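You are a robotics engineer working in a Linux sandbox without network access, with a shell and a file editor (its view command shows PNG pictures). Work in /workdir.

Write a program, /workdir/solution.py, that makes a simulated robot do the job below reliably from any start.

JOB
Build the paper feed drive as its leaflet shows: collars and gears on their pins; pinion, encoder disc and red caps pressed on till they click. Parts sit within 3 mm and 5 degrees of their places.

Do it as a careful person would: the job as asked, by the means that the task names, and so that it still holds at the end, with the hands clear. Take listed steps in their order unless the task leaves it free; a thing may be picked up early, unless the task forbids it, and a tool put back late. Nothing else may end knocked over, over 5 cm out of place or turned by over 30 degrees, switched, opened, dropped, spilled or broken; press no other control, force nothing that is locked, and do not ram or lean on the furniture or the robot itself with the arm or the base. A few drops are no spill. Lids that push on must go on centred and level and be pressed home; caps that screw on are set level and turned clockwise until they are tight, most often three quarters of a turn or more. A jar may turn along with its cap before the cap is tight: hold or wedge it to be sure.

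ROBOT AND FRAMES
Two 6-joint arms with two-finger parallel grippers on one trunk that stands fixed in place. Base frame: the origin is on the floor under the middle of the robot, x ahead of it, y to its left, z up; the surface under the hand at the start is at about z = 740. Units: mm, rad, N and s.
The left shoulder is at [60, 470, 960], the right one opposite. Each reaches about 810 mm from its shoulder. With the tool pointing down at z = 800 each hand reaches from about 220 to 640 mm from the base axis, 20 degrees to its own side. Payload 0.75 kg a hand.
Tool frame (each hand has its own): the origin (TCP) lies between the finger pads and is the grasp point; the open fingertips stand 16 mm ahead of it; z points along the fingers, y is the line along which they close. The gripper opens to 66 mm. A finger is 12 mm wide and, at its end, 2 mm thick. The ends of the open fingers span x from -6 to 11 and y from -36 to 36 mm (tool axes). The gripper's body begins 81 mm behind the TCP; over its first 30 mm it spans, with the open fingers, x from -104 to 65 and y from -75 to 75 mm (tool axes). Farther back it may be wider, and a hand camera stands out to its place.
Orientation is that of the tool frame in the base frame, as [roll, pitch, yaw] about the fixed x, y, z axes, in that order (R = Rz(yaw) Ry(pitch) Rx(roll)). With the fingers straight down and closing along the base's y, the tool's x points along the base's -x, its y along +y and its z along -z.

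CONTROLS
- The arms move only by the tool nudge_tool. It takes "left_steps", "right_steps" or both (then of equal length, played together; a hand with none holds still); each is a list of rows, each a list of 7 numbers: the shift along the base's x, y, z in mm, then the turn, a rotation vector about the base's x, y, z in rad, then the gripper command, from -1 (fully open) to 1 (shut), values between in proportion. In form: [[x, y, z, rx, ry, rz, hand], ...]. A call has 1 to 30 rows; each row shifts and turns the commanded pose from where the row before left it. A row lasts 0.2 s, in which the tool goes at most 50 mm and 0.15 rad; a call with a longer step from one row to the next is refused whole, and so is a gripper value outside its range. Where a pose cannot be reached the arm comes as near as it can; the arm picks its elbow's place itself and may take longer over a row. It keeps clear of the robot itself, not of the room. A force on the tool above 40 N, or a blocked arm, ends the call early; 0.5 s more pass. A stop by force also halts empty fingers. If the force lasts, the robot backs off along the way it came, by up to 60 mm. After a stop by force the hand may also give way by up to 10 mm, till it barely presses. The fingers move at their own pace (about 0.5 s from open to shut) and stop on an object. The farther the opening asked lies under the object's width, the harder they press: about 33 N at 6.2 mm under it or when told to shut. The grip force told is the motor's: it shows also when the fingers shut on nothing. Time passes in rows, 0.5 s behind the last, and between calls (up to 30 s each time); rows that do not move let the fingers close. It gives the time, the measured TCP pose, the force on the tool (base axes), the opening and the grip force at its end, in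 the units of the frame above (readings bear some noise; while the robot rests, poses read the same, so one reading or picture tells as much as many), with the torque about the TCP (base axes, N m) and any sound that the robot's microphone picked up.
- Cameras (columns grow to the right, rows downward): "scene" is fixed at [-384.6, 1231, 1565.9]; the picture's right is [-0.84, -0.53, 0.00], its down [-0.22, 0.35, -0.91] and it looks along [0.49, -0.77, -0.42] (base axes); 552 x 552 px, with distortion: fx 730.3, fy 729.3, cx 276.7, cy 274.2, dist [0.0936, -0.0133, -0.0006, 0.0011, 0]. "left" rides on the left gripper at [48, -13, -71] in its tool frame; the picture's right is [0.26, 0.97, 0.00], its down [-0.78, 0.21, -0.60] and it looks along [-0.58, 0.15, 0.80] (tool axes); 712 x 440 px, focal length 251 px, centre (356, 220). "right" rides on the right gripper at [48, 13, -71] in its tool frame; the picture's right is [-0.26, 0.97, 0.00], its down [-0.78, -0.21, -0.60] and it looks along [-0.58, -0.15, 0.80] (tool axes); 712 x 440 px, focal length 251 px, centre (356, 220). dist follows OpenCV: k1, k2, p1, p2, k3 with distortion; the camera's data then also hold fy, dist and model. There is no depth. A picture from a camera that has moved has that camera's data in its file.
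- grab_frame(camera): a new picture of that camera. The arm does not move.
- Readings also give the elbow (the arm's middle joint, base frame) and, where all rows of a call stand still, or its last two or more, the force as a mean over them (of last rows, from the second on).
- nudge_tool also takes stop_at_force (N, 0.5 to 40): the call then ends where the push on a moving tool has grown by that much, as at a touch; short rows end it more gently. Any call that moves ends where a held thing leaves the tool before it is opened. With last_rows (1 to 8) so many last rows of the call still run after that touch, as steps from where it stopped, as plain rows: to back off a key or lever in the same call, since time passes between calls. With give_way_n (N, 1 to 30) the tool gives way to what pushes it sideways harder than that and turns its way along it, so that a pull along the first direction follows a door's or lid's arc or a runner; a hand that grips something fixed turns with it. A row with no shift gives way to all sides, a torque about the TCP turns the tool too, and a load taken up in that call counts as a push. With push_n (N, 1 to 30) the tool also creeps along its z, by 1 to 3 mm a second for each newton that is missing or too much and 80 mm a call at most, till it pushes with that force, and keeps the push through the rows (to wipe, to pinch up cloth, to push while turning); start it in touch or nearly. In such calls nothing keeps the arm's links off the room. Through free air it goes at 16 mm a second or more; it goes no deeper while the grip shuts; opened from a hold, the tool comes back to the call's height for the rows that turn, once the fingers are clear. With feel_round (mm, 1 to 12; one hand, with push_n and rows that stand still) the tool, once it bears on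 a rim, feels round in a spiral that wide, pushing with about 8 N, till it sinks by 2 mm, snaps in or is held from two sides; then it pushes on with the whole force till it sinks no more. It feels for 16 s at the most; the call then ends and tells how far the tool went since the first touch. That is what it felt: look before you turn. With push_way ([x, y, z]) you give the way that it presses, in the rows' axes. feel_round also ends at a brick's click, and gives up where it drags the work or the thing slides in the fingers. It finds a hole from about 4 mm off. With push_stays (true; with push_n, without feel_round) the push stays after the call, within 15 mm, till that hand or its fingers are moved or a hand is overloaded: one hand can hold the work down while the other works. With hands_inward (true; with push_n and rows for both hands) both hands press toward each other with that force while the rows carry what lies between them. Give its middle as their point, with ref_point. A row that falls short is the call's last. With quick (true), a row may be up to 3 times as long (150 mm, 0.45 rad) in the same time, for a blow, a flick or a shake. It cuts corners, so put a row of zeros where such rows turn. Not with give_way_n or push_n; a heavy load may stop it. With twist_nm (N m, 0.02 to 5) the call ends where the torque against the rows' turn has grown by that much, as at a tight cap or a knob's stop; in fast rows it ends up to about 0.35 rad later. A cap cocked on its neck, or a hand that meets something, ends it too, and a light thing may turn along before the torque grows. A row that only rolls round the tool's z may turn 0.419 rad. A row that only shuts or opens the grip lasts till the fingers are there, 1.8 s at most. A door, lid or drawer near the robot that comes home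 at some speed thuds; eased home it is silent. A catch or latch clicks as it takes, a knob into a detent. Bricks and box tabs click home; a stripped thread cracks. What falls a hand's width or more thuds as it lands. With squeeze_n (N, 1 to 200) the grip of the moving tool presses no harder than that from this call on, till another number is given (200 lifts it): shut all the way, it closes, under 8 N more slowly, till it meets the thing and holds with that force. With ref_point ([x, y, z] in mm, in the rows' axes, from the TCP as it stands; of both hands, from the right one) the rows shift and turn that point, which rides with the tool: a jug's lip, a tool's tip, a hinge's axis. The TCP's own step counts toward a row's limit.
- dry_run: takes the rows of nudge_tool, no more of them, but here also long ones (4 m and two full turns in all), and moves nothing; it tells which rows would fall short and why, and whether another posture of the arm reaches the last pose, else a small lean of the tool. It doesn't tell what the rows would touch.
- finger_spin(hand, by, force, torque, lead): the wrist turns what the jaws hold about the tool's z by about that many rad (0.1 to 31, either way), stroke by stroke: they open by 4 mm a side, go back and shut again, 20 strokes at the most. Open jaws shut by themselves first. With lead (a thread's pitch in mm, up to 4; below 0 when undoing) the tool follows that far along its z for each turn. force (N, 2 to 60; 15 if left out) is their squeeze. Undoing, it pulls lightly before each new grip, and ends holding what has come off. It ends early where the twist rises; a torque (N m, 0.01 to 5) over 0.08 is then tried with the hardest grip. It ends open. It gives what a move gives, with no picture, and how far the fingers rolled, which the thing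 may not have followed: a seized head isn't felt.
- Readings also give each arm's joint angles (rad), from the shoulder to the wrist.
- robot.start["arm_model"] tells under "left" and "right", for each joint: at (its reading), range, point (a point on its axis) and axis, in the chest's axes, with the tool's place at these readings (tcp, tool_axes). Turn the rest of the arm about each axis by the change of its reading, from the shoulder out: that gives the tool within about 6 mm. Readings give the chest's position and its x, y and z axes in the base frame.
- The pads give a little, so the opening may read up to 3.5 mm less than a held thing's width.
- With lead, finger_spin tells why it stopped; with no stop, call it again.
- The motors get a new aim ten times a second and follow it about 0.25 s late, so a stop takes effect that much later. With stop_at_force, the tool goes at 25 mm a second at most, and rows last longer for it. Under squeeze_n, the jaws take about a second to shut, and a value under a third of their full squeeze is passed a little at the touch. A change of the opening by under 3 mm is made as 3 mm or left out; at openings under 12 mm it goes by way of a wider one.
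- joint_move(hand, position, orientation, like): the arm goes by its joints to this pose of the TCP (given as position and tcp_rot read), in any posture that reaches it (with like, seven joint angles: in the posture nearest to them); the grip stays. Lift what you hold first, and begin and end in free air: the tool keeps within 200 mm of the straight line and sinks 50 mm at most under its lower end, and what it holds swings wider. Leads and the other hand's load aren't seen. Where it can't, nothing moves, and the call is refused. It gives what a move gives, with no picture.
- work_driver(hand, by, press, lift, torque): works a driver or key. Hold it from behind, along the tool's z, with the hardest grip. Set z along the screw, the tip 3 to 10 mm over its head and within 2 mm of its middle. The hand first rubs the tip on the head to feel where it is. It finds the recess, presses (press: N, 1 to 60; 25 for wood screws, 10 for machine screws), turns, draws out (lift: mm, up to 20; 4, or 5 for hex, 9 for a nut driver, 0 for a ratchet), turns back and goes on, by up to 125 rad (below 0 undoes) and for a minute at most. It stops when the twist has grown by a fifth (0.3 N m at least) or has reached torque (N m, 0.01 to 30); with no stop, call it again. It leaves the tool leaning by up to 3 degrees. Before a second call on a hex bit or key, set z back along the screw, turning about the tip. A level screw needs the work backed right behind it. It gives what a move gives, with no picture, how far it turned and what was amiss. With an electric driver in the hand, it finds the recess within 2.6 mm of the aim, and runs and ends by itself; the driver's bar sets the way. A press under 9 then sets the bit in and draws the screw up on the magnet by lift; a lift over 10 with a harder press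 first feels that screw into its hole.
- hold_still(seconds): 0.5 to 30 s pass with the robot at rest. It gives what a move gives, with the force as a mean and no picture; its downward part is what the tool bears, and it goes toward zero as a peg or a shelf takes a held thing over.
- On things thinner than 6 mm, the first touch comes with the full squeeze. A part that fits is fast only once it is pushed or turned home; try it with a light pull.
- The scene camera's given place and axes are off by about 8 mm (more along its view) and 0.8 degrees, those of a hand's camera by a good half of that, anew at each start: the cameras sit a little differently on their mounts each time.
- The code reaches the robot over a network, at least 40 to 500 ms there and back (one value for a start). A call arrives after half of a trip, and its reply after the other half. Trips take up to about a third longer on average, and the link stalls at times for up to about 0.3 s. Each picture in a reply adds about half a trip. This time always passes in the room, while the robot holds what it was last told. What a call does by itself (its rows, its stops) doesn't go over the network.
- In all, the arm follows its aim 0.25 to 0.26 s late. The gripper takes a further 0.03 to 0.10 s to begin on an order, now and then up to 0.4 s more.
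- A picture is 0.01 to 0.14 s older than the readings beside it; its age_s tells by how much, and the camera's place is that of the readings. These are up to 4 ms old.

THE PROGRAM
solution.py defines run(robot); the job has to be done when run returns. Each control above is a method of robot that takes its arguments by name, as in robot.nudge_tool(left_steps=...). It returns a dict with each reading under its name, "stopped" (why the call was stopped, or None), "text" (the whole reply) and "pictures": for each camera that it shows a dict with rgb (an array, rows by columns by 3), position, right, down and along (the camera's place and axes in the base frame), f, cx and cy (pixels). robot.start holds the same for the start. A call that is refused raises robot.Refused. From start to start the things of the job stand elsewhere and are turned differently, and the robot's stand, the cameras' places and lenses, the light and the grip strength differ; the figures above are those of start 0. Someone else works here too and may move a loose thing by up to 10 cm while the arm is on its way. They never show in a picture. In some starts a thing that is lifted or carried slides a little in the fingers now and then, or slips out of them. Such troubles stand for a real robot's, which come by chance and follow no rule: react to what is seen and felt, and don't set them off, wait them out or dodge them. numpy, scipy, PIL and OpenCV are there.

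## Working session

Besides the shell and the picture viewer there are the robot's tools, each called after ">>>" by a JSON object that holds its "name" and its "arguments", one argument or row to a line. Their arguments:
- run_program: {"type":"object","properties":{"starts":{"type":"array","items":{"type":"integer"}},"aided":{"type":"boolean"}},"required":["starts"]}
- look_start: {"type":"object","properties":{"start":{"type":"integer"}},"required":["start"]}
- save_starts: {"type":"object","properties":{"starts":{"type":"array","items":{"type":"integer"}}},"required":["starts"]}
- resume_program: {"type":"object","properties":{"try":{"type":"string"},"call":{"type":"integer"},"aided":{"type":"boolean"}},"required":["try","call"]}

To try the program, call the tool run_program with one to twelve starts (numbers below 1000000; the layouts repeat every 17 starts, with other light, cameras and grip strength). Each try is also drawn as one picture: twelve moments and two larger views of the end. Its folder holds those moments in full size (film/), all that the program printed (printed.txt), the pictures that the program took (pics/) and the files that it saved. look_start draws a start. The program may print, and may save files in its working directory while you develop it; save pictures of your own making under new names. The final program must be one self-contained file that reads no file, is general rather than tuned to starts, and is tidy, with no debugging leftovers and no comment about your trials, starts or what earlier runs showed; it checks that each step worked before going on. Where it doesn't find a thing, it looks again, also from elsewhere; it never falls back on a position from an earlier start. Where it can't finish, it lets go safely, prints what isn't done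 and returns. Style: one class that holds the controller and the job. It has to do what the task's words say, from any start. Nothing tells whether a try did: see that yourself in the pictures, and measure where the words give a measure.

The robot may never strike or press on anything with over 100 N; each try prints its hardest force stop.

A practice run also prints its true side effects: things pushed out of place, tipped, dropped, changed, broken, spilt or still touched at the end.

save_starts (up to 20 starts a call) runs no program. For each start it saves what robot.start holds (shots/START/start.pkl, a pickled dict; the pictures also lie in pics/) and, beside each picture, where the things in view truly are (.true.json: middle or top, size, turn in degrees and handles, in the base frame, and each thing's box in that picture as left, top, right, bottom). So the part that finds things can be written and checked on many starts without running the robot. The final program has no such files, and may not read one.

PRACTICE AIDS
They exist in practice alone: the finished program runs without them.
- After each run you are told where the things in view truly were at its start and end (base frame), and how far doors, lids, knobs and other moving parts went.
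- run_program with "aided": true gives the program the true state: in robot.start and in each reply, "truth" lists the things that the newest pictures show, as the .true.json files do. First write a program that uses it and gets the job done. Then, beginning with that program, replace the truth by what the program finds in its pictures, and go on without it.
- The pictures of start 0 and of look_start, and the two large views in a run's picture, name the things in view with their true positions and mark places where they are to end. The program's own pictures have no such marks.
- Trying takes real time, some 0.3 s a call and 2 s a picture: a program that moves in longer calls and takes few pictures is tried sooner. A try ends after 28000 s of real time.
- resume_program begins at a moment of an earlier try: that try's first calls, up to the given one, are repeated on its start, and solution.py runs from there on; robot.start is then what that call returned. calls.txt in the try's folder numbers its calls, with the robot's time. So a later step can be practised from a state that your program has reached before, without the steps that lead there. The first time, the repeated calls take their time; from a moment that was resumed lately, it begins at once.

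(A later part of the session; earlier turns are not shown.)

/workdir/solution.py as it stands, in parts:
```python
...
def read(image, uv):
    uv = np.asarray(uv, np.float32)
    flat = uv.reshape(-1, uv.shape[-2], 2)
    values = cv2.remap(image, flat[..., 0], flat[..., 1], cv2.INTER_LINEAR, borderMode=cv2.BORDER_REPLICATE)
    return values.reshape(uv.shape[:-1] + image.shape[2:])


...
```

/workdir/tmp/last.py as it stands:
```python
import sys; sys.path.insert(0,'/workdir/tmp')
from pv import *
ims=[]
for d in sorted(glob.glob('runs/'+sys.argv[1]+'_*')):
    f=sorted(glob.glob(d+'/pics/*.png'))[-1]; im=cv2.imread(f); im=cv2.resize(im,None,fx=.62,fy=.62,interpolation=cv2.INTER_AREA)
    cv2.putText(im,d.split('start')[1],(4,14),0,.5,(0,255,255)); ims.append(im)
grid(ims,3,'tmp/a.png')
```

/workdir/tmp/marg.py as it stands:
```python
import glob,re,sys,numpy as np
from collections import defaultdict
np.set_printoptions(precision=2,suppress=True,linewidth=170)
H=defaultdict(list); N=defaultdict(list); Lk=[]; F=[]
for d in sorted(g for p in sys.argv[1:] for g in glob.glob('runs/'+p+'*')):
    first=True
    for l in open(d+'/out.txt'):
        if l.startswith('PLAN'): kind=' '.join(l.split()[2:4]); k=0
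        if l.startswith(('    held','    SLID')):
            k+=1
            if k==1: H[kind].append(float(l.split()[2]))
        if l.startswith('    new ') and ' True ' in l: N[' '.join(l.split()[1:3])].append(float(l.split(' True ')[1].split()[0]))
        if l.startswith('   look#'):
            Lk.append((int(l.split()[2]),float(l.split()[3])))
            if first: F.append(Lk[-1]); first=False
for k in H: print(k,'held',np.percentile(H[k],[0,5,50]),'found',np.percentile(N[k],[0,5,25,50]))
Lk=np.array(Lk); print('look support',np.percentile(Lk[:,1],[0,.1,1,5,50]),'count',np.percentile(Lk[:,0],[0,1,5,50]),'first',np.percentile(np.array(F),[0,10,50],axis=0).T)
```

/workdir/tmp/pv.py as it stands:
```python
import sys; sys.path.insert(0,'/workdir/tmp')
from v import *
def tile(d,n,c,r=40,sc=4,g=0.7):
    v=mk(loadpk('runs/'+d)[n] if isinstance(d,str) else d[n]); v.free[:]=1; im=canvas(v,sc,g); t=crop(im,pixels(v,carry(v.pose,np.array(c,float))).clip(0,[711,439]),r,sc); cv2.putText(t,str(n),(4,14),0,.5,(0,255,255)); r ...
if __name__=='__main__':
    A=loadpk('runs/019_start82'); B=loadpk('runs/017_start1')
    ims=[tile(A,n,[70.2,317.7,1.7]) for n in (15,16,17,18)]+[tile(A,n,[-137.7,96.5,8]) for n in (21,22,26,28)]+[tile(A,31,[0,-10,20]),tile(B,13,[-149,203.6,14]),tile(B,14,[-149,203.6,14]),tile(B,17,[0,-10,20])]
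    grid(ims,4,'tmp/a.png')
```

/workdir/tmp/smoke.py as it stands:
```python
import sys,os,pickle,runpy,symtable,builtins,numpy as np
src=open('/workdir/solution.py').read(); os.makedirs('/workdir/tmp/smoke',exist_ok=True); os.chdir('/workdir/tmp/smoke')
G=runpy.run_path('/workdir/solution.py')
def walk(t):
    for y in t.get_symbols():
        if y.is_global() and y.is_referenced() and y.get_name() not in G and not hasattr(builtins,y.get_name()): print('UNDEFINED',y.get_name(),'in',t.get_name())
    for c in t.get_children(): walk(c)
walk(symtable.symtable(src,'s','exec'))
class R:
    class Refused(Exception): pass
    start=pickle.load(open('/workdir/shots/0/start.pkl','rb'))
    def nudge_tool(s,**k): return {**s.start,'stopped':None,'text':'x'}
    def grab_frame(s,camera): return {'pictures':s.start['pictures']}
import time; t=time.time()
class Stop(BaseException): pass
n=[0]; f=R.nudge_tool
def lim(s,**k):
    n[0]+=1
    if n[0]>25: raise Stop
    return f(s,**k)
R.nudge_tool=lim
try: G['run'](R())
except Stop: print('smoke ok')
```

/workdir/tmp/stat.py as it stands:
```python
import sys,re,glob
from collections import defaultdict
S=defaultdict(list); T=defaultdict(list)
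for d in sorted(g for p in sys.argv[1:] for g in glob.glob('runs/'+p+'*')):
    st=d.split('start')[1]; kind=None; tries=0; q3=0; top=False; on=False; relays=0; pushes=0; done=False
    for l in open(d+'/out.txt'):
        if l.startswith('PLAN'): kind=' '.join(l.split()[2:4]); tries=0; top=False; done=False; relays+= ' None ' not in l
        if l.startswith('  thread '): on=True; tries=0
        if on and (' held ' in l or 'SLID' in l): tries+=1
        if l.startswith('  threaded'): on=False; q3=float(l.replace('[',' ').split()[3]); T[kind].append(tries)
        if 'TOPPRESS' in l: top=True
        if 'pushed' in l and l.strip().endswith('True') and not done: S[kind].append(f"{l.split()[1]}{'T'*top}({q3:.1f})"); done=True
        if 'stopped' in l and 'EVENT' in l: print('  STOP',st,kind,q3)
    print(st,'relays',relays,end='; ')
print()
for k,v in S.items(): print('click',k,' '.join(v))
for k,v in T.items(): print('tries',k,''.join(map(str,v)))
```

>>> {"name": "run_program", "arguments": {
  "starts": [3009,3010,3011,3012,3013,3014,3015,3016,3017,3018,3019,3020]
}}

```text
start 3009: the program ran to its end; ended at 1107 s after 539 calls; force stops 0; side effects: none; picture: runs/033_start3009/film.png
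truly, at the start (base frame, mm): white gear middle [391.0, -246.0, 755.0], turned 90.0 degrees; black gear middle [466.0, -196.0, 755.0], turned 8.0 degrees; short collar middle [476.0, 147.0, 750.0], turned 32.0 degrees; cream gear middle [550.0, 160.0, 755.0], turned -90.0 degrees; tall collar middle [565.0, 290.0, 749.0], turned -122.0 degrees; orange gear middle [401.0, -157.0, 755.0], turned -95.0 degrees; grey gear middle [562.0, 235.0, 755.0], turned -90.0 degrees; short collar middle [407.0, 251.0, 750.0], turned -25.0 degrees; green gear middle [534.0, -292.0, 755.0], turned -18.0 degrees; tall collar middle [441.0, 178.0, 755.0], turned -19.0 degrees; motor pinion middle [511.0, 240.0, 755.0], turned 9.0 degrees; encoder disc middle [432.0, 100.0, 753.0], turned -83.0 degrees; retaining cap middle [542.0, -221.0, 752.0], turned 164.0 degrees; retaining cap middle [423.0, 216.0, 752.0], turned -16.0 degrees; retaining cap middle [467.0, 227.0, 752.0], turned -155.0 degrees; retaining cap middle [406.0, 164.0, 752.0], turned 38.0 degrees
truly, at the end (base frame, mm): white gear middle [511.0, -3.0, 765.0], turned 138.0 degrees; black gear middle [530.0, 29.0, 774.0], turned 51.0 degrees; cream gear middle [517.0, 63.0, 783.0], turned -99.0 degrees; orange gear middle [513.0, -55.0, 765.0], turned -73.0 degrees; grey gear middle [527.0, -79.0, 774.0], turned -170.0 degrees; green gear middle [514.0, -114.0, 783.0], turned 14.0 degrees; motor pinion middle [524.0, -31.0, 765.0], turned -70.0 degrees; encoder disc middle [524.0, -31.0, 781.0], turned -93.0 degrees; retaining cap middle [527.0, -79.0, 790.0], turned 180.0 degrees; retaining cap middle [515.0, -113.0, 799.0], turned -59.0 degrees; retaining cap middle [530.0, 28.0, 790.0], turned 152.0 degrees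; retaining cap middle [517.0, 64.0, 799.0], turned 21.0 degrees; retaining cap middle [513.0, -55.0, 781.0], turned 155.0 degrees; retaining cap middle [511.0, -3.0, 781.0], turned -149.0 degrees; blue job board middle [482.0, -30.0, 747.0], turned -90.0 degrees; drive frame middle [524.0, -21.0, 773.0], turned -90.0 degrees
END 1107.0 18

start 3010: the program ran to its end; ended at 978 s after 520 calls; force stops 0; side effects: none; picture: runs/033_start3010/film.png
truly, at the start (base frame, mm): white gear middle [413.0, -242.0, 755.0], turned -151.0 degrees; black gear middle [537.0, -146.0, 755.0], turned -157.0 degrees; short collar middle [424.0, 289.0, 750.0], turned 28.0 degrees; cream gear middle [550.0, 210.0, 755.0], turned -90.0 degrees; tall collar middle [376.0, 57.0, 755.0], turned 80.0 degrees; orange gear middle [428.0, -177.0, 755.0], turned -91.0 degrees; grey gear middle [562.0, 285.0, 755.0], turned -90.0 degrees; short collar middle [392.0, 96.0, 750.0], turned 151.0 degrees; green gear middle [569.0, -245.0, 755.0], turned -59.0 degrees; tall collar middle [434.0, 345.0, 749.0], turned 168.0 degrees; motor pinion middle [376.0, 232.0, 755.0], turned -118.0 degrees; encoder disc middle [378.0, 294.0, 753.0], turned -128.0 degrees; retaining cap middle [439.0, 123.0, 752.0], turned -113.0 degrees; retaining cap middle [382.0, -121.0, 752.0], turned -170.0 degrees; retaining cap middle [421.0, 234.0, 752.0], turned 38.0 degrees; retaining cap middle [387.0, -10.0, 752.0], turned -73.0 degrees
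truly, at the end (base frame, mm): white gear middle [512.0, 48.0, 765.0], turned -112.0 degrees; black gear middle [530.0, 80.0, 774.0], turned -112.0 degrees; cream gear middle [517.0, 114.0, 783.0], turned -108.0 degrees; tall collar middle [514.0, -62.0, 765.0], turned 71.0 degrees; orange gear middle [513.0, -3.0, 765.0], turned -61.0 degrees; grey gear middle [527.0, -28.0, 774.0], turned -146.0 degrees; green gear middle [514.0, -62.0, 783.0], turned -34.0 degrees; tall collar middle [516.0, 115.0, 765.0], turned 66.0 degrees; encoder disc middle [524.0, 21.0, 781.0], turned 173.0 degrees; retaining cap middle [515.0, -62.0, 799.0], turned -143.0 degrees; retaining cap middle [527.0, -28.0, 790.0], turned -154.0 degrees; retaining cap middle [517.0, 115.0, 799.0], turned 7.0 degrees; retaining cap middle [513.0, -3.0, 781.0], turned -75.0 degrees; retaining cap middle [511.0, 48.0, 781.0], turned -125.0 degrees; retaining cap middle [530.0, 80.0, 790.0], turned 94.0 degrees; waste ink beaker middle [670.0, -415.0, 778.0], turned -90.0 degrees
END 977.6 18

start 3011: the program ran to its end; ended at 983 s after 527 calls; force stops 0; side effects: none; picture: runs/033_start3011/film.png
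truly, at the start (base frame, mm): white gear middle [555.0, -173.0, 755.0], turned -167.0 degrees; black gear middle [461.0, -186.0, 755.0], turned 49.0 degrees; short collar middle [493.0, 86.0, 750.0], turned -31.0 degrees; cream gear middle [591.0, 209.0, 755.0], turned 134.0 degrees; tall collar middle [492.0, 231.0, 755.0], turned 52.0 degrees; orange gear middle [468.0, -265.0, 755.0], turned 66.0 degrees; grey gear middle [542.0, 291.0, 755.0], turned 127.0 degrees; short collar middle [454.0, 49.0, 750.0], turned -63.0 degrees; green gear middle [607.0, -238.0, 755.0], turned -90.0 degrees; tall collar middle [438.0, 140.0, 755.0], turned 85.0 degrees; motor pinion middle [420.0, 14.0, 755.0], turned -164.0 degrees; encoder disc middle [430.0, 254.0, 753.0], turned 141.0 degrees; retaining cap middle [430.0, -28.0, 752.0], turned 22.0 degrees; retaining cap middle [497.0, 135.0, 752.0], turned -113.0 degrees; retaining cap middle [423.0, 98.0, 752.0], turned 154.0 degrees; retaining cap middle [487.0, 41.0, 752.0], turned 81.0 degrees
truly, at the end (base frame, mm): white gear middle [561.0, 48.0, 765.0], turned -149.0 degrees; black gear middle [579.0, 79.0, 774.0], turned 97.0 degrees; cream gear middle [566.0, 115.0, 783.0], turned 126.0 degrees; tall collar middle [565.0, -62.0, 765.0], turned 10.0 degrees; orange gear middle [563.0, -4.0, 765.0], turned 112.0 degrees; grey gear middle [577.0, -28.0, 774.0], turned 74.0 degrees; green gear middle [564.0, -62.0, 783.0], turned -66.0 degrees; tall collar middle [567.0, 115.0, 765.0], turned 75.0 degrees; encoder disc middle [574.0, 21.0, 781.0], turned 92.0 degrees; retaining cap middle [580.0, 80.0, 790.0], turned 29.0 degrees; retaining cap middle [577.0, -28.0, 790.0], turned -148.0 degrees; retaining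 cap middle [567.0, 115.0, 799.0], turned 140.0 degrees; retaining cap middle [563.0, -3.0, 781.0], turned 62.0 degrees; retaining cap middle [565.0, -62.0, 799.0], turned -1.0 degrees; retaining cap middle [561.0, 48.0, 781.0], turned -39.0 degrees; waste ink beaker middle [720.0, -415.0, 778.0], turned -90.0 degrees
END 983.4 18

start 3012: the program ran to its end; ended at 922 s after 510 calls; force stops 0; side effects: none; picture: runs/033_start3012/film.png
truly, at the start (base frame, mm): white gear middle [607.0, -105.0, 755.0], turned -90.0 degrees; black gear middle [520.0, -110.0, 755.0], turned -90.0 degrees; short collar middle [504.0, 361.0, 750.0], turned 16.0 degrees; cream gear middle [600.0, 260.0, 755.0], turned -90.0 degrees; tall collar middle [440.0, 315.0, 755.0], turned -161.0 degrees; orange gear middle [435.0, -123.0, 755.0], turned 33.0 degrees; grey gear middle [467.0, 241.0, 755.0], turned 79.0 degrees; short collar middle [499.0, 295.0, 750.0], turned 44.0 degrees; green gear middle [591.0, -185.0, 755.0], turned -63.0 degrees; tall collar middle [428.0, 357.0, 755.0], turned 12.0 degrees; motor pinion middle [641.0, 322.0, 755.0], turned 9.0 degrees; encoder disc middle [435.0, 130.0, 753.0], turned 3.0 degrees; retaining cap middle [530.0, 312.0, 752.0], turned 65.0 degrees; retaining cap middle [421.0, 279.0, 752.0], turned -179.0 degrees; retaining cap middle [429.0, 44.0, 752.0], turned 41.0 degrees; retaining cap middle [478.0, -227.0, 752.0], turned -156.0 degrees
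truly, at the end (base frame, mm): white gear middle [562.0, 98.0, 765.0], turned -62.0 degrees; black gear middle [580.0, 130.0, 774.0], turned -55.0 degrees; cream gear middle [567.0, 165.0, 783.0], turned -100.0 degrees; tall collar middle [565.0, -12.0, 765.0], turned 148.0 degrees; orange gear middle [563.0, 47.0, 765.0], turned 65.0 degrees; grey gear middle [577.0, 22.0, 774.0], turned 38.0 degrees; green gear middle [565.0, -13.0, 783.0], turned -27.0 degrees; tall collar middle [566.0, 165.0, 765.0], turned -25.0 degrees; motor pinion middle [574.0, 71.0, 765.0], turned -77.0 degrees; encoder disc middle [574.0, 71.0, 781.0], turned -24.0 degrees; retaining cap middle [561.0, 98.0, 781.0], turned 18.0 degrees; retaining cap middle [580.0, 130.0, 790.0], turned 154.0 degrees; retaining cap middle [563.0, 47.0, 781.0], turned 44.0 degrees; retaining cap middle [565.0, -12.0, 799.0], turned -48.0 degrees; retaining cap middle [567.0, 165.0, 799.0], turned 63.0 degrees; retaining cap middle [577.0, 22.0, 790.0], turned -57.0 degrees
END 921.9 18

start 3013: the program ran to its end; ended at 1006 s after 519 calls; force stops 0; side effects: none; picture: runs/033_start3013/film.png
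truly, at the start (base frame, mm): white gear middle [481.0, -139.0, 755.0], turned -176.0 degrees; black gear middle [520.0, -210.0, 755.0], turned -90.0 degrees; short collar middle [506.0, 196.0, 750.0], turned 33.0 degrees; cream gear middle [600.0, 160.0, 755.0], turned -90.0 degrees; tall collar middle [551.0, 250.0, 755.0], turned 180.0 degrees; orange gear middle [515.0, -284.0, 755.0], turned 64.0 degrees; grey gear middle [601.0, 249.0, 755.0], turned 178.0 degrees; short collar middle [426.0, 66.0, 750.0], turned 73.0 degrees; green gear middle [607.0, -288.0, 755.0], turned -90.0 degrees; tall collar middle [581.0, 209.0, 755.0], turned 174.0 degrees; motor pinion middle [469.0, 41.0, 755.0], turned 93.0 degrees; encoder disc middle [460.0, 107.0, 753.0], turned 170.0 degrees; retaining cap middle [543.0, 190.0, 752.0], turned -98.0 degrees; retaining cap middle [421.0, -209.0, 752.0], turned -171.0 degrees; retaining cap middle [445.0, 236.0, 752.0], turned -171.0 degrees; retaining cap middle [444.0, -54.0, 752.0], turned 88.0 degrees
truly, at the end (base frame, mm): white gear middle [561.0, -3.0, 765.0], turned -147.0 degrees; black gear middle [580.0, 29.0, 774.0], turned -93.0 degrees; cream gear middle [567.0, 64.0, 783.0], turned -114.0 degrees; tall collar middle [565.0, -112.0, 765.0], turned 134.0 degrees; orange gear middle [563.0, -54.0, 765.0], turned 111.0 degrees; grey gear middle [577.0, -79.0, 774.0], turned -160.0 degrees; green gear middle [564.0, -113.0, 783.0], turned -73.0 degrees; tall collar middle [566.0, 64.0, 765.0], turned 147.0 degrees; encoder disc middle [574.0, -30.0, 781.0], turned 123.0 degrees; retaining cap middle [580.0, 29.0, 790.0], turned -123.0 degrees; retaining cap middle [577.0, -79.0, 790.0], turned -150.0 degrees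; retaining cap middle [567.0, 64.0, 799.0], turned 150.0 degrees; retaining cap middle [563.0, -54.0, 781.0], turned 96.0 degrees; retaining cap middle [561.0, -3.0, 781.0], turned -75.0 degrees; retaining cap middle [565.0, -113.0, 799.0], turned -29.0 degrees; waste ink beaker middle [720.0, -465.0, 778.0], turned -90.0 degrees
END 1005.7 18

start 3014: the program ran to its end; ended at 939 s after 509 calls; force stops 0; side effects: none; picture: runs/033_start3014/film.png
truly, at the start (base frame, mm): white gear middle [489.0, -219.0, 755.0], turned 125.0 degrees; black gear middle [420.0, -210.0, 755.0], turned -90.0 degrees; short collar middle [501.0, 294.0, 744.0], turned 14.0 degrees; cream gear middle [500.0, 160.0, 755.0], turned -90.0 degrees; tall collar middle [460.0, 228.0, 755.0], turned -102.0 degrees; orange gear middle [475.0, -289.0, 755.0], turned 50.0 degrees; grey gear middle [512.0, 235.0, 755.0], turned -90.0 degrees; short collar middle [329.0, 187.0, 750.0], turned 118.0 degrees; green gear middle [339.0, -259.0, 755.0], turned 86.0 degrees; tall collar middle [324.0, -35.0, 755.0], turned -1.0 degrees; motor pinion middle [377.0, 258.0, 755.0], turned 35.0 degrees; encoder disc middle [361.0, 117.0, 753.0], turned -113.0 degrees; retaining cap middle [439.0, 287.0, 746.0], turned -25.0 degrees; retaining cap middle [328.0, 51.0, 752.0], turned 86.0 degrees; retaining cap middle [346.0, 220.0, 752.0], turned -121.0 degrees; retaining cap middle [382.0, 185.0, 752.0], turned -29.0 degrees
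truly, at the end (base frame, mm): white gear middle [462.0, -2.0, 765.0], turned 158.0 degrees; black gear middle [479.0, 29.0, 774.0], turned -39.0 degrees; cream gear middle [467.0, 65.0, 783.0], turned -108.0 degrees; tall collar middle [465.0, -113.0, 765.0], turned -155.0 degrees; orange gear middle [463.0, -53.0, 765.0], turned 94.0 degrees; grey gear middle [477.0, -78.0, 774.0], turned -145.0 degrees; green gear middle [465.0, -112.0, 783.0], turned 158.0 degrees; tall collar middle [467.0, 65.0, 765.0], turned 127.0 degrees; motor pinion middle [474.0, -29.0, 765.0], turned -34.0 degrees; encoder disc middle [474.0, -29.0, 781.0], turned 166.0 degrees; retaining cap middle [467.0, 65.0, 799.0], turned 31.0 degrees; retaining cap middle [465.0, -112.0, 799.0], turned 51.0 degrees; retaining cap middle [461.0, -2.0, 781.0], turned 162.0 degrees; retaining cap middle [463.0, -53.0, 781.0], turned -89.0 degrees; retaining cap middle [480.0, 30.0, 790.0], turned 146.0 degrees; retaining cap middle [477.0, -78.0, 790.0], turned -134.0 degrees
END 939.2 18

start 3015: the program ran to its end; ended at 798 s after 457 calls; force stops 0; side effects: none; picture: runs/033_start3015/film.png
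truly, at the start (base frame, mm): white gear middle [507.0, -155.0, 755.0], turned -90.0 degrees; black gear middle [360.0, -227.0, 755.0], turned 128.0 degrees; short collar middle [570.0, 339.0, 744.0], turned 97.0 degrees; cream gear middle [500.0, 210.0, 755.0], turned -90.0 degrees; tall collar middle [357.0, 270.0, 755.0], turned -139.0 degrees; orange gear middle [350.0, -137.0, 755.0], turned -3.0 degrees; grey gear middle [472.0, 288.0, 755.0], turned -100.0 degrees; short collar middle [393.0, 156.0, 750.0], turned 27.0 degrees; green gear middle [507.0, -238.0, 755.0], turned -90.0 degrees; tall collar middle [319.0, 175.0, 755.0], turned 60.0 degrees; motor pinion middle [392.0, 111.0, 755.0], turned 169.0 degrees; encoder disc middle [402.0, 200.0, 753.0], turned 53.0 degrees; retaining cap middle [334.0, 11.0, 752.0], turned -17.0 degrees; retaining cap middle [320.0, 270.0, 752.0], turned -30.0 degrees; retaining cap middle [390.0, 28.0, 752.0], turned 111.0 degrees; retaining cap middle [413.0, -125.0, 752.0], turned -29.0 degrees
truly, at the end (base frame, mm): white gear middle [462.0, 48.0, 765.0], turned -52.0 degrees; black gear middle [480.0, 79.0, 774.0], turned -149.0 degrees; cream gear middle [467.0, 115.0, 783.0], turned -108.0 degrees; tall collar middle [465.0, -63.0, 765.0], turned 112.0 degrees; orange gear middle [463.0, -4.0, 765.0], turned 33.0 degrees; grey gear middle [477.0, -28.0, 774.0], turned -164.0 degrees; green gear middle [465.0, -62.0, 783.0], turned -57.0 degrees; encoder disc middle [474.0, 21.0, 781.0], turned 14.0 degrees; retaining cap middle [480.0, 80.0, 790.0], turned 16.0 degrees; retaining cap middle [467.0, 115.0, 799.0], turned 135.0 degrees; retaining cap middle [463.0, -3.0, 781.0], turned 69.0 degrees;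 retaining cap middle [477.0, -28.0, 790.0], turned 9.0 degrees; retaining cap middle [461.0, 48.0, 781.0], turned -63.0 degrees; retaining cap middle [465.0, -62.0, 799.0], turned 178.0 degrees; waste ink beaker middle [620.0, -415.0, 778.0], turned -90.0 degrees; funnel middle [625.0, -215.0, 769.0], turned -70.0 degrees
END 798.4 18

start 3016: the program ran to its end; ended at 821 s after 444 calls; force stops 0; side effects: none; picture: runs/033_start3016/film.png
truly, at the start (base frame, mm): white gear middle [441.0, -112.0, 755.0], turned 115.0 degrees; black gear middle [370.0, -110.0, 755.0], turned -90.0 degrees; short collar middle [334.0, 260.0, 750.0], turned -43.0 degrees; cream gear middle [450.0, 260.0, 755.0], turned -90.0 degrees; tall collar middle [480.0, 393.0, 749.0], turned 121.0 degrees; orange gear middle [325.0, -199.0, 755.0], turned -163.0 degrees; grey gear middle [462.0, 335.0, 755.0], turned -90.0 degrees; short collar middle [342.0, 154.0, 750.0], turned 27.0 degrees; green gear middle [433.0, -207.0, 755.0], turned -50.0 degrees; tall collar middle [358.0, 394.0, 749.0], turned -32.0 degrees; motor pinion middle [285.0, 274.0, 755.0], turned -12.0 degrees; encoder disc middle [305.0, 210.0, 753.0], turned -93.0 degrees; retaining cap middle [279.0, 364.0, 752.0], turned 155.0 degrees; retaining cap middle [275.0, 51.0, 752.0], turned -126.0 degrees; retaining cap middle [370.0, -170.0, 752.0], turned -9.0 degrees; retaining cap middle [273.0, -167.0, 752.0], turned -28.0 degrees
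truly, at the end (base frame, mm): white gear middle [412.0, 98.0, 765.0], turned 145.0 degrees; black gear middle [429.0, 129.0, 774.0], turned -55.0 degrees; cream gear middle [417.0, 165.0, 783.0], turned -117.0 degrees; tall collar middle [415.0, -13.0, 765.0], turned 4.0 degrees; orange gear middle [413.0, 47.0, 765.0], turned -79.0 degrees; grey gear middle [427.0, 22.0, 774.0], turned -152.0 degrees; green gear middle [415.0, -13.0, 783.0], turned -22.0 degrees; tall collar middle [416.0, 165.0, 765.0], turned -133.0 degrees; encoder disc middle [424.0, 70.0, 781.0], turned 179.0 degrees; retaining cap middle [411.0, 98.0, 781.0], turned 37.0 degrees; retaining cap middle [430.0, 129.0, 790.0], turned 28.0 degrees; retaining cap middle [427.0, 22.0, 790.0], turned 68.0 degrees; retaining cap middle [415.0, -12.0, 799.0], turned -177.0 degrees; retaining cap middle [413.0, 46.0, 781.0], turned 102.0 degrees; retaining cap middle [417.0, 165.0, 799.0], turned -76.0 degrees; waste ink beaker middle [570.0, -365.0, 778.0], turned -90.0 degrees
t=428 the green gear is no longer where it was
END 820.8 18

start 3017: the program ran to its end; ended at 908 s after 505 calls; force stops 0; side effects: none; picture: runs/033_start3017/film.png
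truly, at the start (base frame, mm): white gear middle [557.0, -155.0, 755.0], turned -90.0 degrees; black gear middle [479.0, -205.0, 755.0], turned -62.0 degrees; short collar middle [508.0, 311.0, 750.0], turned -62.0 degrees; cream gear middle [550.0, 210.0, 755.0], turned -90.0 degrees; tall collar middle [431.0, 64.0, 755.0], turned 54.0 degrees; orange gear middle [427.0, 15.0, 755.0], turned 127.0 degrees; grey gear middle [562.0, 285.0, 755.0], turned -90.0 degrees; short collar middle [372.0, 150.0, 750.0], turned -44.0 degrees; green gear middle [557.0, -238.0, 755.0], turned -90.0 degrees; tall collar middle [454.0, 265.0, 755.0], turned -96.0 degrees; motor pinion middle [385.0, 99.0, 755.0], turned 25.0 degrees; encoder disc middle [433.0, 163.0, 753.0], turned -100.0 degrees; retaining cap middle [379.0, 292.0, 752.0], turned -35.0 degrees; retaining cap middle [621.0, 257.0, 746.0], turned -7.0 degrees; retaining cap middle [391.0, -244.0, 752.0], turned -3.0 degrees; retaining cap middle [372.0, 234.0, 752.0], turned -56.0 degrees
truly, at the end (base frame, mm): white gear middle [512.0, 48.0, 765.0], turned -58.0 degrees; black gear middle [530.0, 80.0, 774.0], turned 2.0 degrees; cream gear middle [516.0, 115.0, 783.0], turned -124.0 degrees; tall collar middle [515.0, -62.0, 765.0], turned 41.0 degrees; orange gear middle [513.0, -3.0, 765.0], turned 124.0 degrees; grey gear middle [527.0, -28.0, 774.0], turned -146.0 degrees; green gear middle [515.0, -63.0, 783.0], turned -65.0 degrees; tall collar middle [517.0, 115.0, 765.0], turned -127.0 degrees; motor pinion middle [524.0, 20.0, 765.0], turned -38.0 degrees; encoder disc middle [524.0, 20.0, 781.0], turned -142.0 degrees; retaining cap middle [513.0, -4.0, 781.0], turned -105.0 degrees; retaining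 cap middle [517.0, 115.0, 799.0], turned -15.0 degrees; retaining cap middle [515.0, -62.0, 799.0], turned 21.0 degrees; retaining cap middle [530.0, 79.0, 790.0], turned -84.0 degrees; retaining cap middle [511.0, 48.0, 781.0], turned 88.0 degrees; retaining cap middle [527.0, -28.0, 790.0], turned -100.0 degrees
END 907.6 18

start 3018: the program ran to its end; ended at 973 s after 538 calls; force stops 0; side effects: none; picture: runs/033_start3018/film.png
truly, at the start (base frame, mm): white gear middle [607.0, -105.0, 755.0], turned -90.0 degrees; black gear middle [520.0, -110.0, 755.0], turned -90.0 degrees; short collar middle [442.0, 387.0, 744.0], turned -144.0 degrees; cream gear middle [600.0, 260.0, 755.0], turned -90.0 degrees; tall collar middle [469.0, 240.0, 755.0], turned 118.0 degrees; orange gear middle [512.0, -188.0, 755.0], turned 141.0 degrees; grey gear middle [549.0, 342.0, 755.0], turned 33.0 degrees; short collar middle [668.0, 343.0, 744.0], turned -154.0 degrees; green gear middle [607.0, -188.0, 755.0], turned -90.0 degrees; tall collar middle [430.0, 286.0, 755.0], turned 37.0 degrees; motor pinion middle [454.0, 73.0, 755.0], turned 156.0 degrees; encoder disc middle [466.0, 191.0, 753.0], turned -4.0 degrees; retaining cap middle [498.0, 304.0, 752.0], turned -139.0 degrees; retaining cap middle [459.0, -29.0, 752.0], turned 31.0 degrees; retaining cap middle [467.0, -70.0, 752.0], turned 7.0 degrees; retaining cap middle [488.0, -24.0, 752.0], turned 92.0 degrees
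truly, at the end (base frame, mm): white gear middle [561.0, 99.0, 765.0], turned -62.0 degrees; black gear middle [580.0, 130.0, 774.0], turned -55.0 degrees; cream gear middle [567.0, 165.0, 783.0], turned -100.0 degrees; tall collar middle [565.0, -12.0, 765.0], turned 74.0 degrees; orange gear middle [563.0, 46.0, 765.0], turned 177.0 degrees; grey gear middle [578.0, 22.0, 774.0], turned -24.0 degrees; green gear middle [565.0, -12.0, 783.0], turned -60.0 degrees; tall collar middle [567.0, 165.0, 765.0], turned 10.0 degrees; encoder disc middle [574.0, 71.0, 781.0], turned -36.0 degrees; retaining cap middle [580.0, 130.0, 790.0], turned -176.0 degrees; retaining cap middle [563.0, 47.0, 781.0], turned 29.0 degrees; retaining cap middle [577.0, 22.0, 790.0], turned 12.0 degrees; retaining cap middle [561.0, 98.0, 781.0], turned 101.0 degrees; retaining cap middle [567.0, 165.0, 799.0], turned -110.0 degrees; retaining cap middle [565.0, -12.0, 799.0], turned -40.0 degrees; waste ink beaker middle [720.0, -365.0, 778.0], turned -90.0 degrees
END 973.3 18

start 3019: the program ran to its end; ended at 864 s after 510 calls; force stops 0; side effects: none; picture: runs/033_start3019/film.png
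truly, at the start (base frame, mm): white gear middle [507.0, -155.0, 755.0], turned -90.0 degrees; black gear middle [384.0, -160.0, 755.0], turned -94.0 degrees; short collar middle [324.0, 313.0, 750.0], turned -151.0 degrees; cream gear middle [389.0, 214.0, 755.0], turned -91.0 degrees; tall collar middle [569.0, 299.0, 749.0], turned -14.0 degrees; orange gear middle [365.0, -262.0, 755.0], turned 74.0 degrees; grey gear middle [512.0, 285.0, 755.0], turned -90.0 degrees; short collar middle [336.0, 54.0, 750.0], turned 42.0 degrees; green gear middle [529.0, -238.0, 755.0], turned -120.0 degrees; tall collar middle [322.0, 151.0, 755.0], turned 40.0 degrees; motor pinion middle [389.0, -87.0, 755.0], turned 42.0 degrees; encoder disc middle [383.0, 25.0, 753.0], turned 78.0 degrees; retaining cap middle [413.0, 277.0, 752.0], turned -104.0 degrees; retaining cap middle [366.0, 147.0, 752.0], turned -91.0 degrees; retaining cap middle [332.0, -33.0, 752.0], turned 93.0 degrees; retaining cap middle [432.0, -247.0, 752.0], turned -11.0 degrees
truly, at the end (base frame, mm): white gear middle [461.0, 48.0, 765.0], turned -58.0 degrees; black gear middle [480.0, 80.0, 774.0], turned -17.0 degrees; cream gear middle [467.0, 115.0, 783.0], turned -108.0 degrees; tall collar middle [467.0, 114.0, 765.0], turned -27.0 degrees; orange gear middle [463.0, -3.0, 765.0], turned 112.0 degrees; grey gear middle [478.0, -28.0, 774.0], turned -147.0 degrees; green gear middle [464.0, -62.0, 783.0], turned -87.0 degrees; tall collar middle [465.0, -62.0, 765.0], turned 157.0 degrees; encoder disc middle [474.0, 20.0, 781.0], turned 77.0 degrees; retaining cap middle [461.0, 48.0, 781.0], turned -154.0 degrees; retaining cap middle [480.0, 80.0, 790.0], turned -161.0 degrees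; retaining cap middle [465.0, -62.0, 799.0], turned 59.0 degrees; retaining cap middle [477.0, -28.0, 790.0], turned 39.0 degrees; retaining cap middle [463.0, -3.0, 781.0], turned 55.0 degrees; retaining cap middle [467.0, 115.0, 799.0], turned -55.0 degrees; waste ink beaker middle [620.0, -415.0, 778.0], turned -90.0 degrees
t=121 the orange gear is no longer where it was
END 863.6 18

start 3020: the program ran to its end; ended at 1235 s after 551 calls; force stops 0; side effects: none; picture: runs/033_start3020/film.png
truly, at the start (base frame, mm): white gear middle [435.0, -151.0, 755.0], turned -136.0 degrees; black gear middle [528.0, -233.0, 755.0], turned -171.0 degrees; short collar middle [504.0, 154.0, 750.0], turned -15.0 degrees; cream gear middle [600.0, 160.0, 755.0], turned -90.0 degrees; tall collar middle [468.0, 344.0, 749.0], turned -142.0 degrees; orange gear middle [619.0, -316.0, 755.0], turned -131.0 degrees; grey gear middle [612.0, 235.0, 755.0], turned -90.0 degrees; short collar middle [435.0, 221.0, 750.0], turned -177.0 degrees; green gear middle [436.0, -300.0, 755.0], turned -172.0 degrees; tall collar middle [571.0, 231.0, 755.0], turned -10.0 degrees; motor pinion middle [478.0, 199.0, 755.0], turned 177.0 degrees; encoder disc middle [530.0, 198.0, 753.0], turned 23.0 degrees; retaining cap middle [498.0, -120.0, 752.0], turned 90.0 degrees; retaining cap middle [493.0, -15.0, 752.0], turned -179.0 degrees; retaining cap middle [602.0, -263.0, 752.0], turned -92.0 degrees; retaining cap middle [420.0, -39.0, 752.0], turned -100.0 degrees
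truly, at the end (base frame, mm): white gear middle [562.0, -3.0, 765.0], turned -111.0 degrees; black gear middle [579.0, 28.0, 774.0], turned -177.0 degrees; cream gear middle [567.0, 63.0, 783.0], turned -114.0 degrees; tall collar middle [567.0, 63.0, 765.0], turned 157.0 degrees; orange gear middle [563.0, -55.0, 765.0], turned -91.0 degrees; grey gear middle [577.0, -79.0, 774.0], turned -71.0 degrees; green gear middle [565.0, -114.0, 783.0], turned -138.0 degrees; tall collar middle [565.0, -114.0, 765.0], turned -59.0 degrees; encoder disc middle [574.0, -31.0, 781.0], turned 31.0 degrees; retaining cap middle [565.0, -113.0, 799.0], turned 91.0 degrees; retaining cap middle [563.0, -55.0, 781.0], turned -178.0 degrees; retaining cap middle [577.0, -79.0, 790.0], turned -64.0 degrees; retaining cap middle [567.0, 63.0, 799.0], turned -129.0 degrees; retaining cap middle [561.0, -3.0, 781.0], turned -117.0 degrees; waste ink beaker middle [720.0, -465.0, 778.0], turned -90.0 degrees
END 1234.7 18
```

```bash
cd /workdir; cp core.py old/core9.py; cp parts.py old/parts9.py; cp main.py old/main9.py; python3 tmp/stat.py 033 2>&1 | cut -c1-200 | tail -30; python3 tmp/marg.py 033 2>&1 | tail -30 | cut -c1-200; wc -l tmp/mc1.txt; grep -E "NOWAY|ENDLESS" tmp/mc1.txt; awk '{n=gsub(/[lr][0-9]\.[0-9][0-9]/,""); c[n]++} END{for(k in c) print k,c[k]}' tmp/mc1.txt
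```

```text
3009 relays 4; 3010 relays 1; 3011 relays 3; 3012 relays 4; 3013 relays 3; 3014 relays 2; 3015 relays 0; 3016 relays 0; 3017 relays 1; 3018 relays 4; 3019 relays 2; 3020 relays 6; 
click motor pinion 9T(1.0) 11T(1.1) 11T(1.1) 9T(1.0) 9T(0.9) 9T(1.1) 11T(1.1) 11T(1.6) 11T(1.1) 11T(1.0) 9T(1.3) 9T(0.8)
click retaining cap 10(1.3) 10(1.3) 10(1.1) 10(1.1) 10(1.2) 10(1.5) 7(1.4) 10(1.0) 10(1.2) 7(1.3) 10(1.1) 10(1.4) 10(1.2) 10(1.0) 10(1.0) 10(1.0) 10(0.7) 7(1.0) 7(1.4) 10(0.9) 7(1.2) 7(1.0) 7(1.0) 7(0
click encoder disc 9T(1.1) 11T(1.1) 11T(0.9) 11T(1.0) 11T(0.7) 11T(1.0) 11T(1.3) 11T(1.7) 11T(1.1) 11T(1.0) 11T(1.3) 11T(0.9)
tries motor pinion 112124212211
tries orange gear 111211111111
tries white gear 121111111111
tries short collar 111111211111111111121111
tries tall collar 111111211111111111111111
tries grey gear 112111111211
tries black gear 111111111111
tries green gear 321111111221
tries cream gear 116111211111
tries retaining cap 112312124211111131111111211111121112111131111111131311111111112211111111
tries encoder disc 131111111111
motor pinion held [0.68 0.75 0.89] found [0.84 0.85 0.88 0.92]
orange gear held [0.75 0.76 0.78] found [0.84 0.85 0.88 0.91]
white gear held [0.64 0.65 0.77] found [0.77 0.78 0.82 0.88]
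short collar held [0.84 0.86 0.94] found [0.82 0.84 0.89 0.92]
tall collar held [0.86 0.9  0.96] found [0.79 0.8  0.87 0.89]
grey gear held [0.58 0.6  0.67] found [0.79 0.81 0.85 0.85]
black gear held [0.53 0.54 0.62] found [0.75 0.76 0.78 0.83]
green gear held [0.57 0.6  0.76] found [0.79 0.82 0.86 0.89]
cream gear held [0.65 0.67 0.78] found [0.78 0.79 0.82 0.85]
retaining cap held [0.58 0.68 0.86] found [0.83 0.9  0.93 0.95]
encoder disc held [0.61 0.68 0.79] found [0.83 0.86 0.92 0.92]
look support [0.   0.1  0.28 0.43 0.61] count [  5.   17.   25.  258.5] first [[259.   316.5  498.5 ]
 [  0.64   0.66   0.77]]
874 tmp/mc1.txt
1 755
2 119
```

```bash
cd /workdir && python3 tmp/last.py 033 && echo done
```

```text
done
```

View /workdir/tmp/a.png

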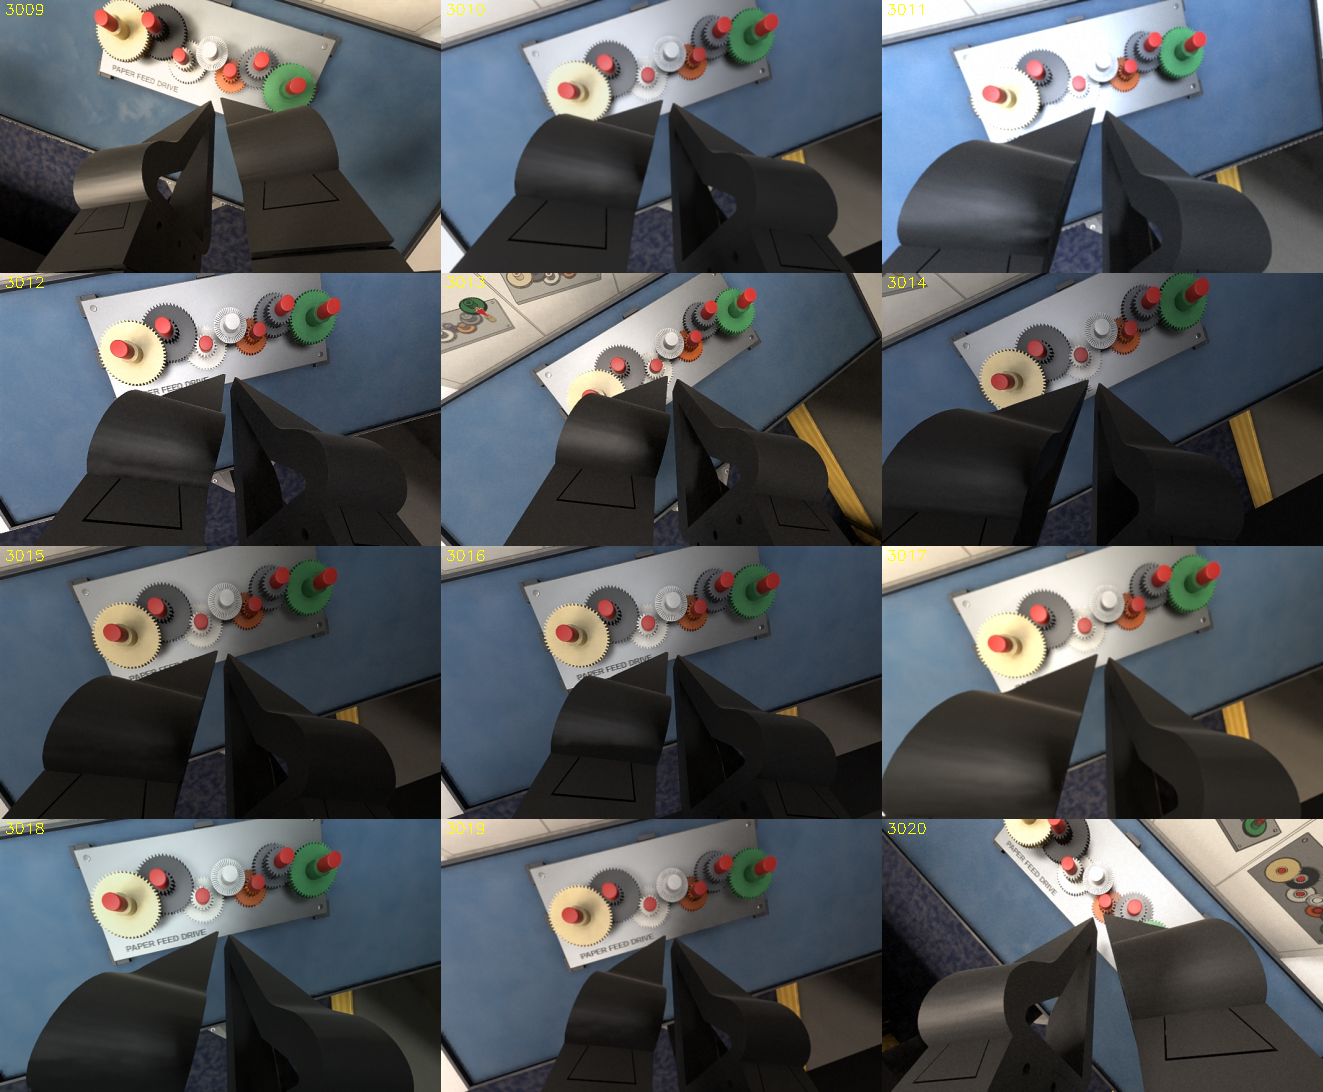

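```bash
cd /workdir && awk '/PLAN.*cream gear/{p=1} p{print} /SEATED cream/{exit}' runs/033_start3011/out.txt | grep -v " miss " | cut -c1-170; for s in 3009 3010 3011 3012 3013 3014 3015 3016 3017 3018 3019 3020; do echo -n "$(grep -c snap runs/033_start$s/out.txt) "; done; grep -h EVENT runs/033_*/out.txt | sort | uniq -c
```

```text
PLAN t=606 cream gear [-7.24 84.64 27.7 ] left 0.16 [ 15.78 178.     9.01] lean 0.47 [ 0.53  0.81  1.39 -0.4   0.56 -2.31] None 0.0 
   look#81 l 455 0.55 [ 0.35 -0.56  0.28] [-0.11 -0.11 -0.06]
   look#82 l 292 0.56 [ 0.12 -0.14 -0.02] [-0.04 -0.04 -0.01]
      moved [ 0.34  0.18 -0.25] F [ 6.3 -2.4 -2. ] load 
   look#83 l 214 0.6 [-0.1  -0.07 -0.14] [-0.01  0.02 -0.  ]
    held 16.6 0.73 [-0.85  0.48 -0.34] [-0.    0.01] at [ 2.59 -0.23 12.69]
  thread cream
   look#84 l 722 0.57 [-0.18  0.23 -0.46] [0.04 0.08 0.04]
    held 16.6 0.63 [ 0.11  0.04 -0.08] [ 0.05 -0.13] at [ 2.66 -0.28 12.81]
      moved [1.08 0.12 4.64] F [-5.1  4.8  0.3] load [-6.69 85.15 54.4 ]
      moved [-0.94  1.19 -0.21] F [-8.8  7.2 -1.7] load [-8.86 86.37 61.48]
   look#85 l 724 0.55 [ 0.13 -0.02  0.2 ] [-0.01 -0.01 -0.  ]
    held 16.6 0.63 [-0.03  0.06 -0.17] [ 0.18 -0.02] at [ 2.56 -0.34 12.95]
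      moved [ 0.39 -0.75  4.45] F [ 3.2 -2.5  1.1] load [-7.78 84.58 54.21]
      moved [-0.59  0.18 -0.66] F [-2.3  2.  -1.9] load [-8.87 85.54 61.05]
   look#86 l 720 0.54 [-0.08  0.11 -0.17] [0.03 0.04 0.01]
    held 16.6 0.69 [-0.02 -0.   -0.16] [ 0.18 -0.01] at [ 2.46 -0.35 13.09]
      moved [ 1.32 -0.2   4.56] F [ 4.1 -3.6  0.9] load [-5.98 85.59 54.3 ]
      moved [-0.45  0.52  0.26] F [ 0.7 -0.5 -3.2] load [-7.83 86.36 61.96]
   look#87 l 721 0.55 [0.05 0.08 0.11] [0.01 0.01 0.  ]
    held 16.6 0.71 [ 0.06 -0.01 -0.11] [ 0.14 -0.03] at [ 2.47 -0.35 13.21]
      moved [ 0.79 -0.06  3.69] F [-3.8  3.3  0. ] load [-7.53 84.34 53.42]
      pushed 2.5 [-0.51 -0.63 -2.65] F [-2.7  2.7  5.1] 16.6 load [-7.71 84.01 53.07] False
      moved [-0.03 -0.25 -0.28] F [-0.8  1.1 -3. ] load [-8.46 84.09 61.42]
   look#88 l 714 0.55 [0.07 0.11 0.01] [-0.    0.02  0.03]
    held 16.6 0.65 [-0.04 -0.03 -0.09] [0.1  0.03] at [ 2.39 -0.33 13.27]
      moved [ 0.1  -0.25  4.05] F [-8.5  6.  -0.3] load [-8.88 85.64 53.77]
      pushed 2.5 [-1.86  1.3  -2.  ] F [-10.2   8.6   7. ] 16.6 load [-9.18 86.07 53.66] False
      moved [ 0.13 -0.24 -0.84] F [ 9.9 -8.8 -2. ] load [-8.91 85.7  60.86]
   look#89 l 721 0.54 [0.06 0.   0.12] [ 0.    0.   -0.01]
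    held 16.6 0.69 [0.05 0.08 0.12] [ 0.34 -0.39] at [ 2.51 -0.43 13.2 ]
      moved [-0.11 -0.12  0.  ] F [-5.3  3.7 -2.8] load [-7.15 84.44 49.68]
      moved [-0.04 -0.32 -0.84] F [-1.   1.  -3.3] load [-7.32 84.28 40.82]
      moved [ 0.03 -0.27  0.84] F [-0.3  0.  -1.9] load [-7.17 84.29 29.56]
  threaded [ 0.68  0.83  1.22 -0.29  0.68 -2.43]
      moved [-0.77  0.64 -0.31] F [-3.5  2.5 -2. ] load 
   look#90 l 909 0.53 [-0.01  0.24  0.2 ] [0.02 0.01 0.01]
    SEATED cream gear -0.1 False
8 8 8 8 8 8 8 8 8 8 8 8      96    | EVENT ['heard: snap']
```

```bash
cd /workdir && python3 mk.py final && python3 tmp/smoke.py 2>&1 | tail -4; wc solution.py; awk 'length>120' solution.py | wc -l; python3 -m pyflakes solution.py 2>&1 | head; grep -n "#" solution.py | grep -v -- "-----" | cut -c1-170; grep -n "print(" solution.py; grep -nE "open\(|pickle|truth|imwrite|import " solution.py; python3 - <<'E'
import ast,re
src=open('/workdir/solution.py').read(); t=ast.parse(src)
names=[]
for n in ast.walk(t):
    if isinstance(n,ast.FunctionDef): names.append(n.name)
for n in t.body:
    if isinstance(n,ast.Assign):
        for x in ast.walk(n.targets[0]):
            if isinstance(x,ast.Name): names.append(x.id)
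print('unused:',[n for n in names if len(re.findall(r'\b'+n+r'\b',src))<2])
print('no docstring:',[n.name for n in ast.walk(t) if isinstance(n,ast.FunctionDef) and not ast.get_docstring(n) and n.end_lineno-n.lineno>5])
E
```

```text
UNDEFINED lean in top
UNDEFINED pitch in top
the plate was not found
smoke ok
 1660 10939 87395 solution.py
0
python3.13: No module named pyflakes
61:# An outline is an array with one row for each sample: the point, the tangent, the way out of the body,
62:# the change of colour that is expected on the way out (zeros: any change), and whether the edge is toothed.
380:# The board frame has its origin on the mat under the middle of the plate, x away from the robot.
385:PRINTER_TRAY = ((116, 281, 367), (130, 220, 420))  # the front and sides of its lip and of the sheet on it
392:# A part is a stack of tiers (radius, top, toothed); a bored one is open at both ends, the others only below.
393:# The fingertips take it at the height "grip"; "shade" is the brightness of a plain part beside the mat's.
413:# The leaflet's steps: the part, its pin, and how high over the plate it sits.
776:BENT_ELBOW = 1.05  # with a straighter arm, joint friction reads as so much force that a firm push is stopped
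777:# Ways to handle a fallen part: the lean of the fingers, its pitch when taken and its pitch when let go.
783:# How far a held part may be from where it is thought to be: shifts and tilts, in its own axes.
864:        self.busy = self.arms[0]    # the arm that moved last
865:        self.fitted = []            # parts on their pins, in the leaflet's order
866:        self.loose = []             # parts that lie about
867:        self.last_seen = None       # where a part went missing
868:        self.sought = Counter()     # parts that the last survey did not find
869:        self.fallen = set()         # kinds of which a part has fallen over
870:        self.released = None        # the arm and pose that let a part go on its pin, until it is seen there
1545:            print(trouble)
1557:            print(trouble)
1635:                print(trouble)
1650:                print(trouble)
1654:                print(f"not done: the {kind} is not on the {pin} pin")
1656:                print(f"not done: the {kind} on the {pin} pin has not clicked")
2:from collections import Counter
3:from functools import lru_cache
4:from itertools import product
5:from types import SimpleNamespace as Record
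7:import cv2
8:import numpy as np
9:from scipy.ndimage import gaussian_filter1d, maximum_filter1d
10:from scipy.spatial import ConvexHull, cKDTree
11:from scipy.spatial.transform import Rotation
unused: ['run', '__init__']
no docstring: ['__init__', 'look']
```

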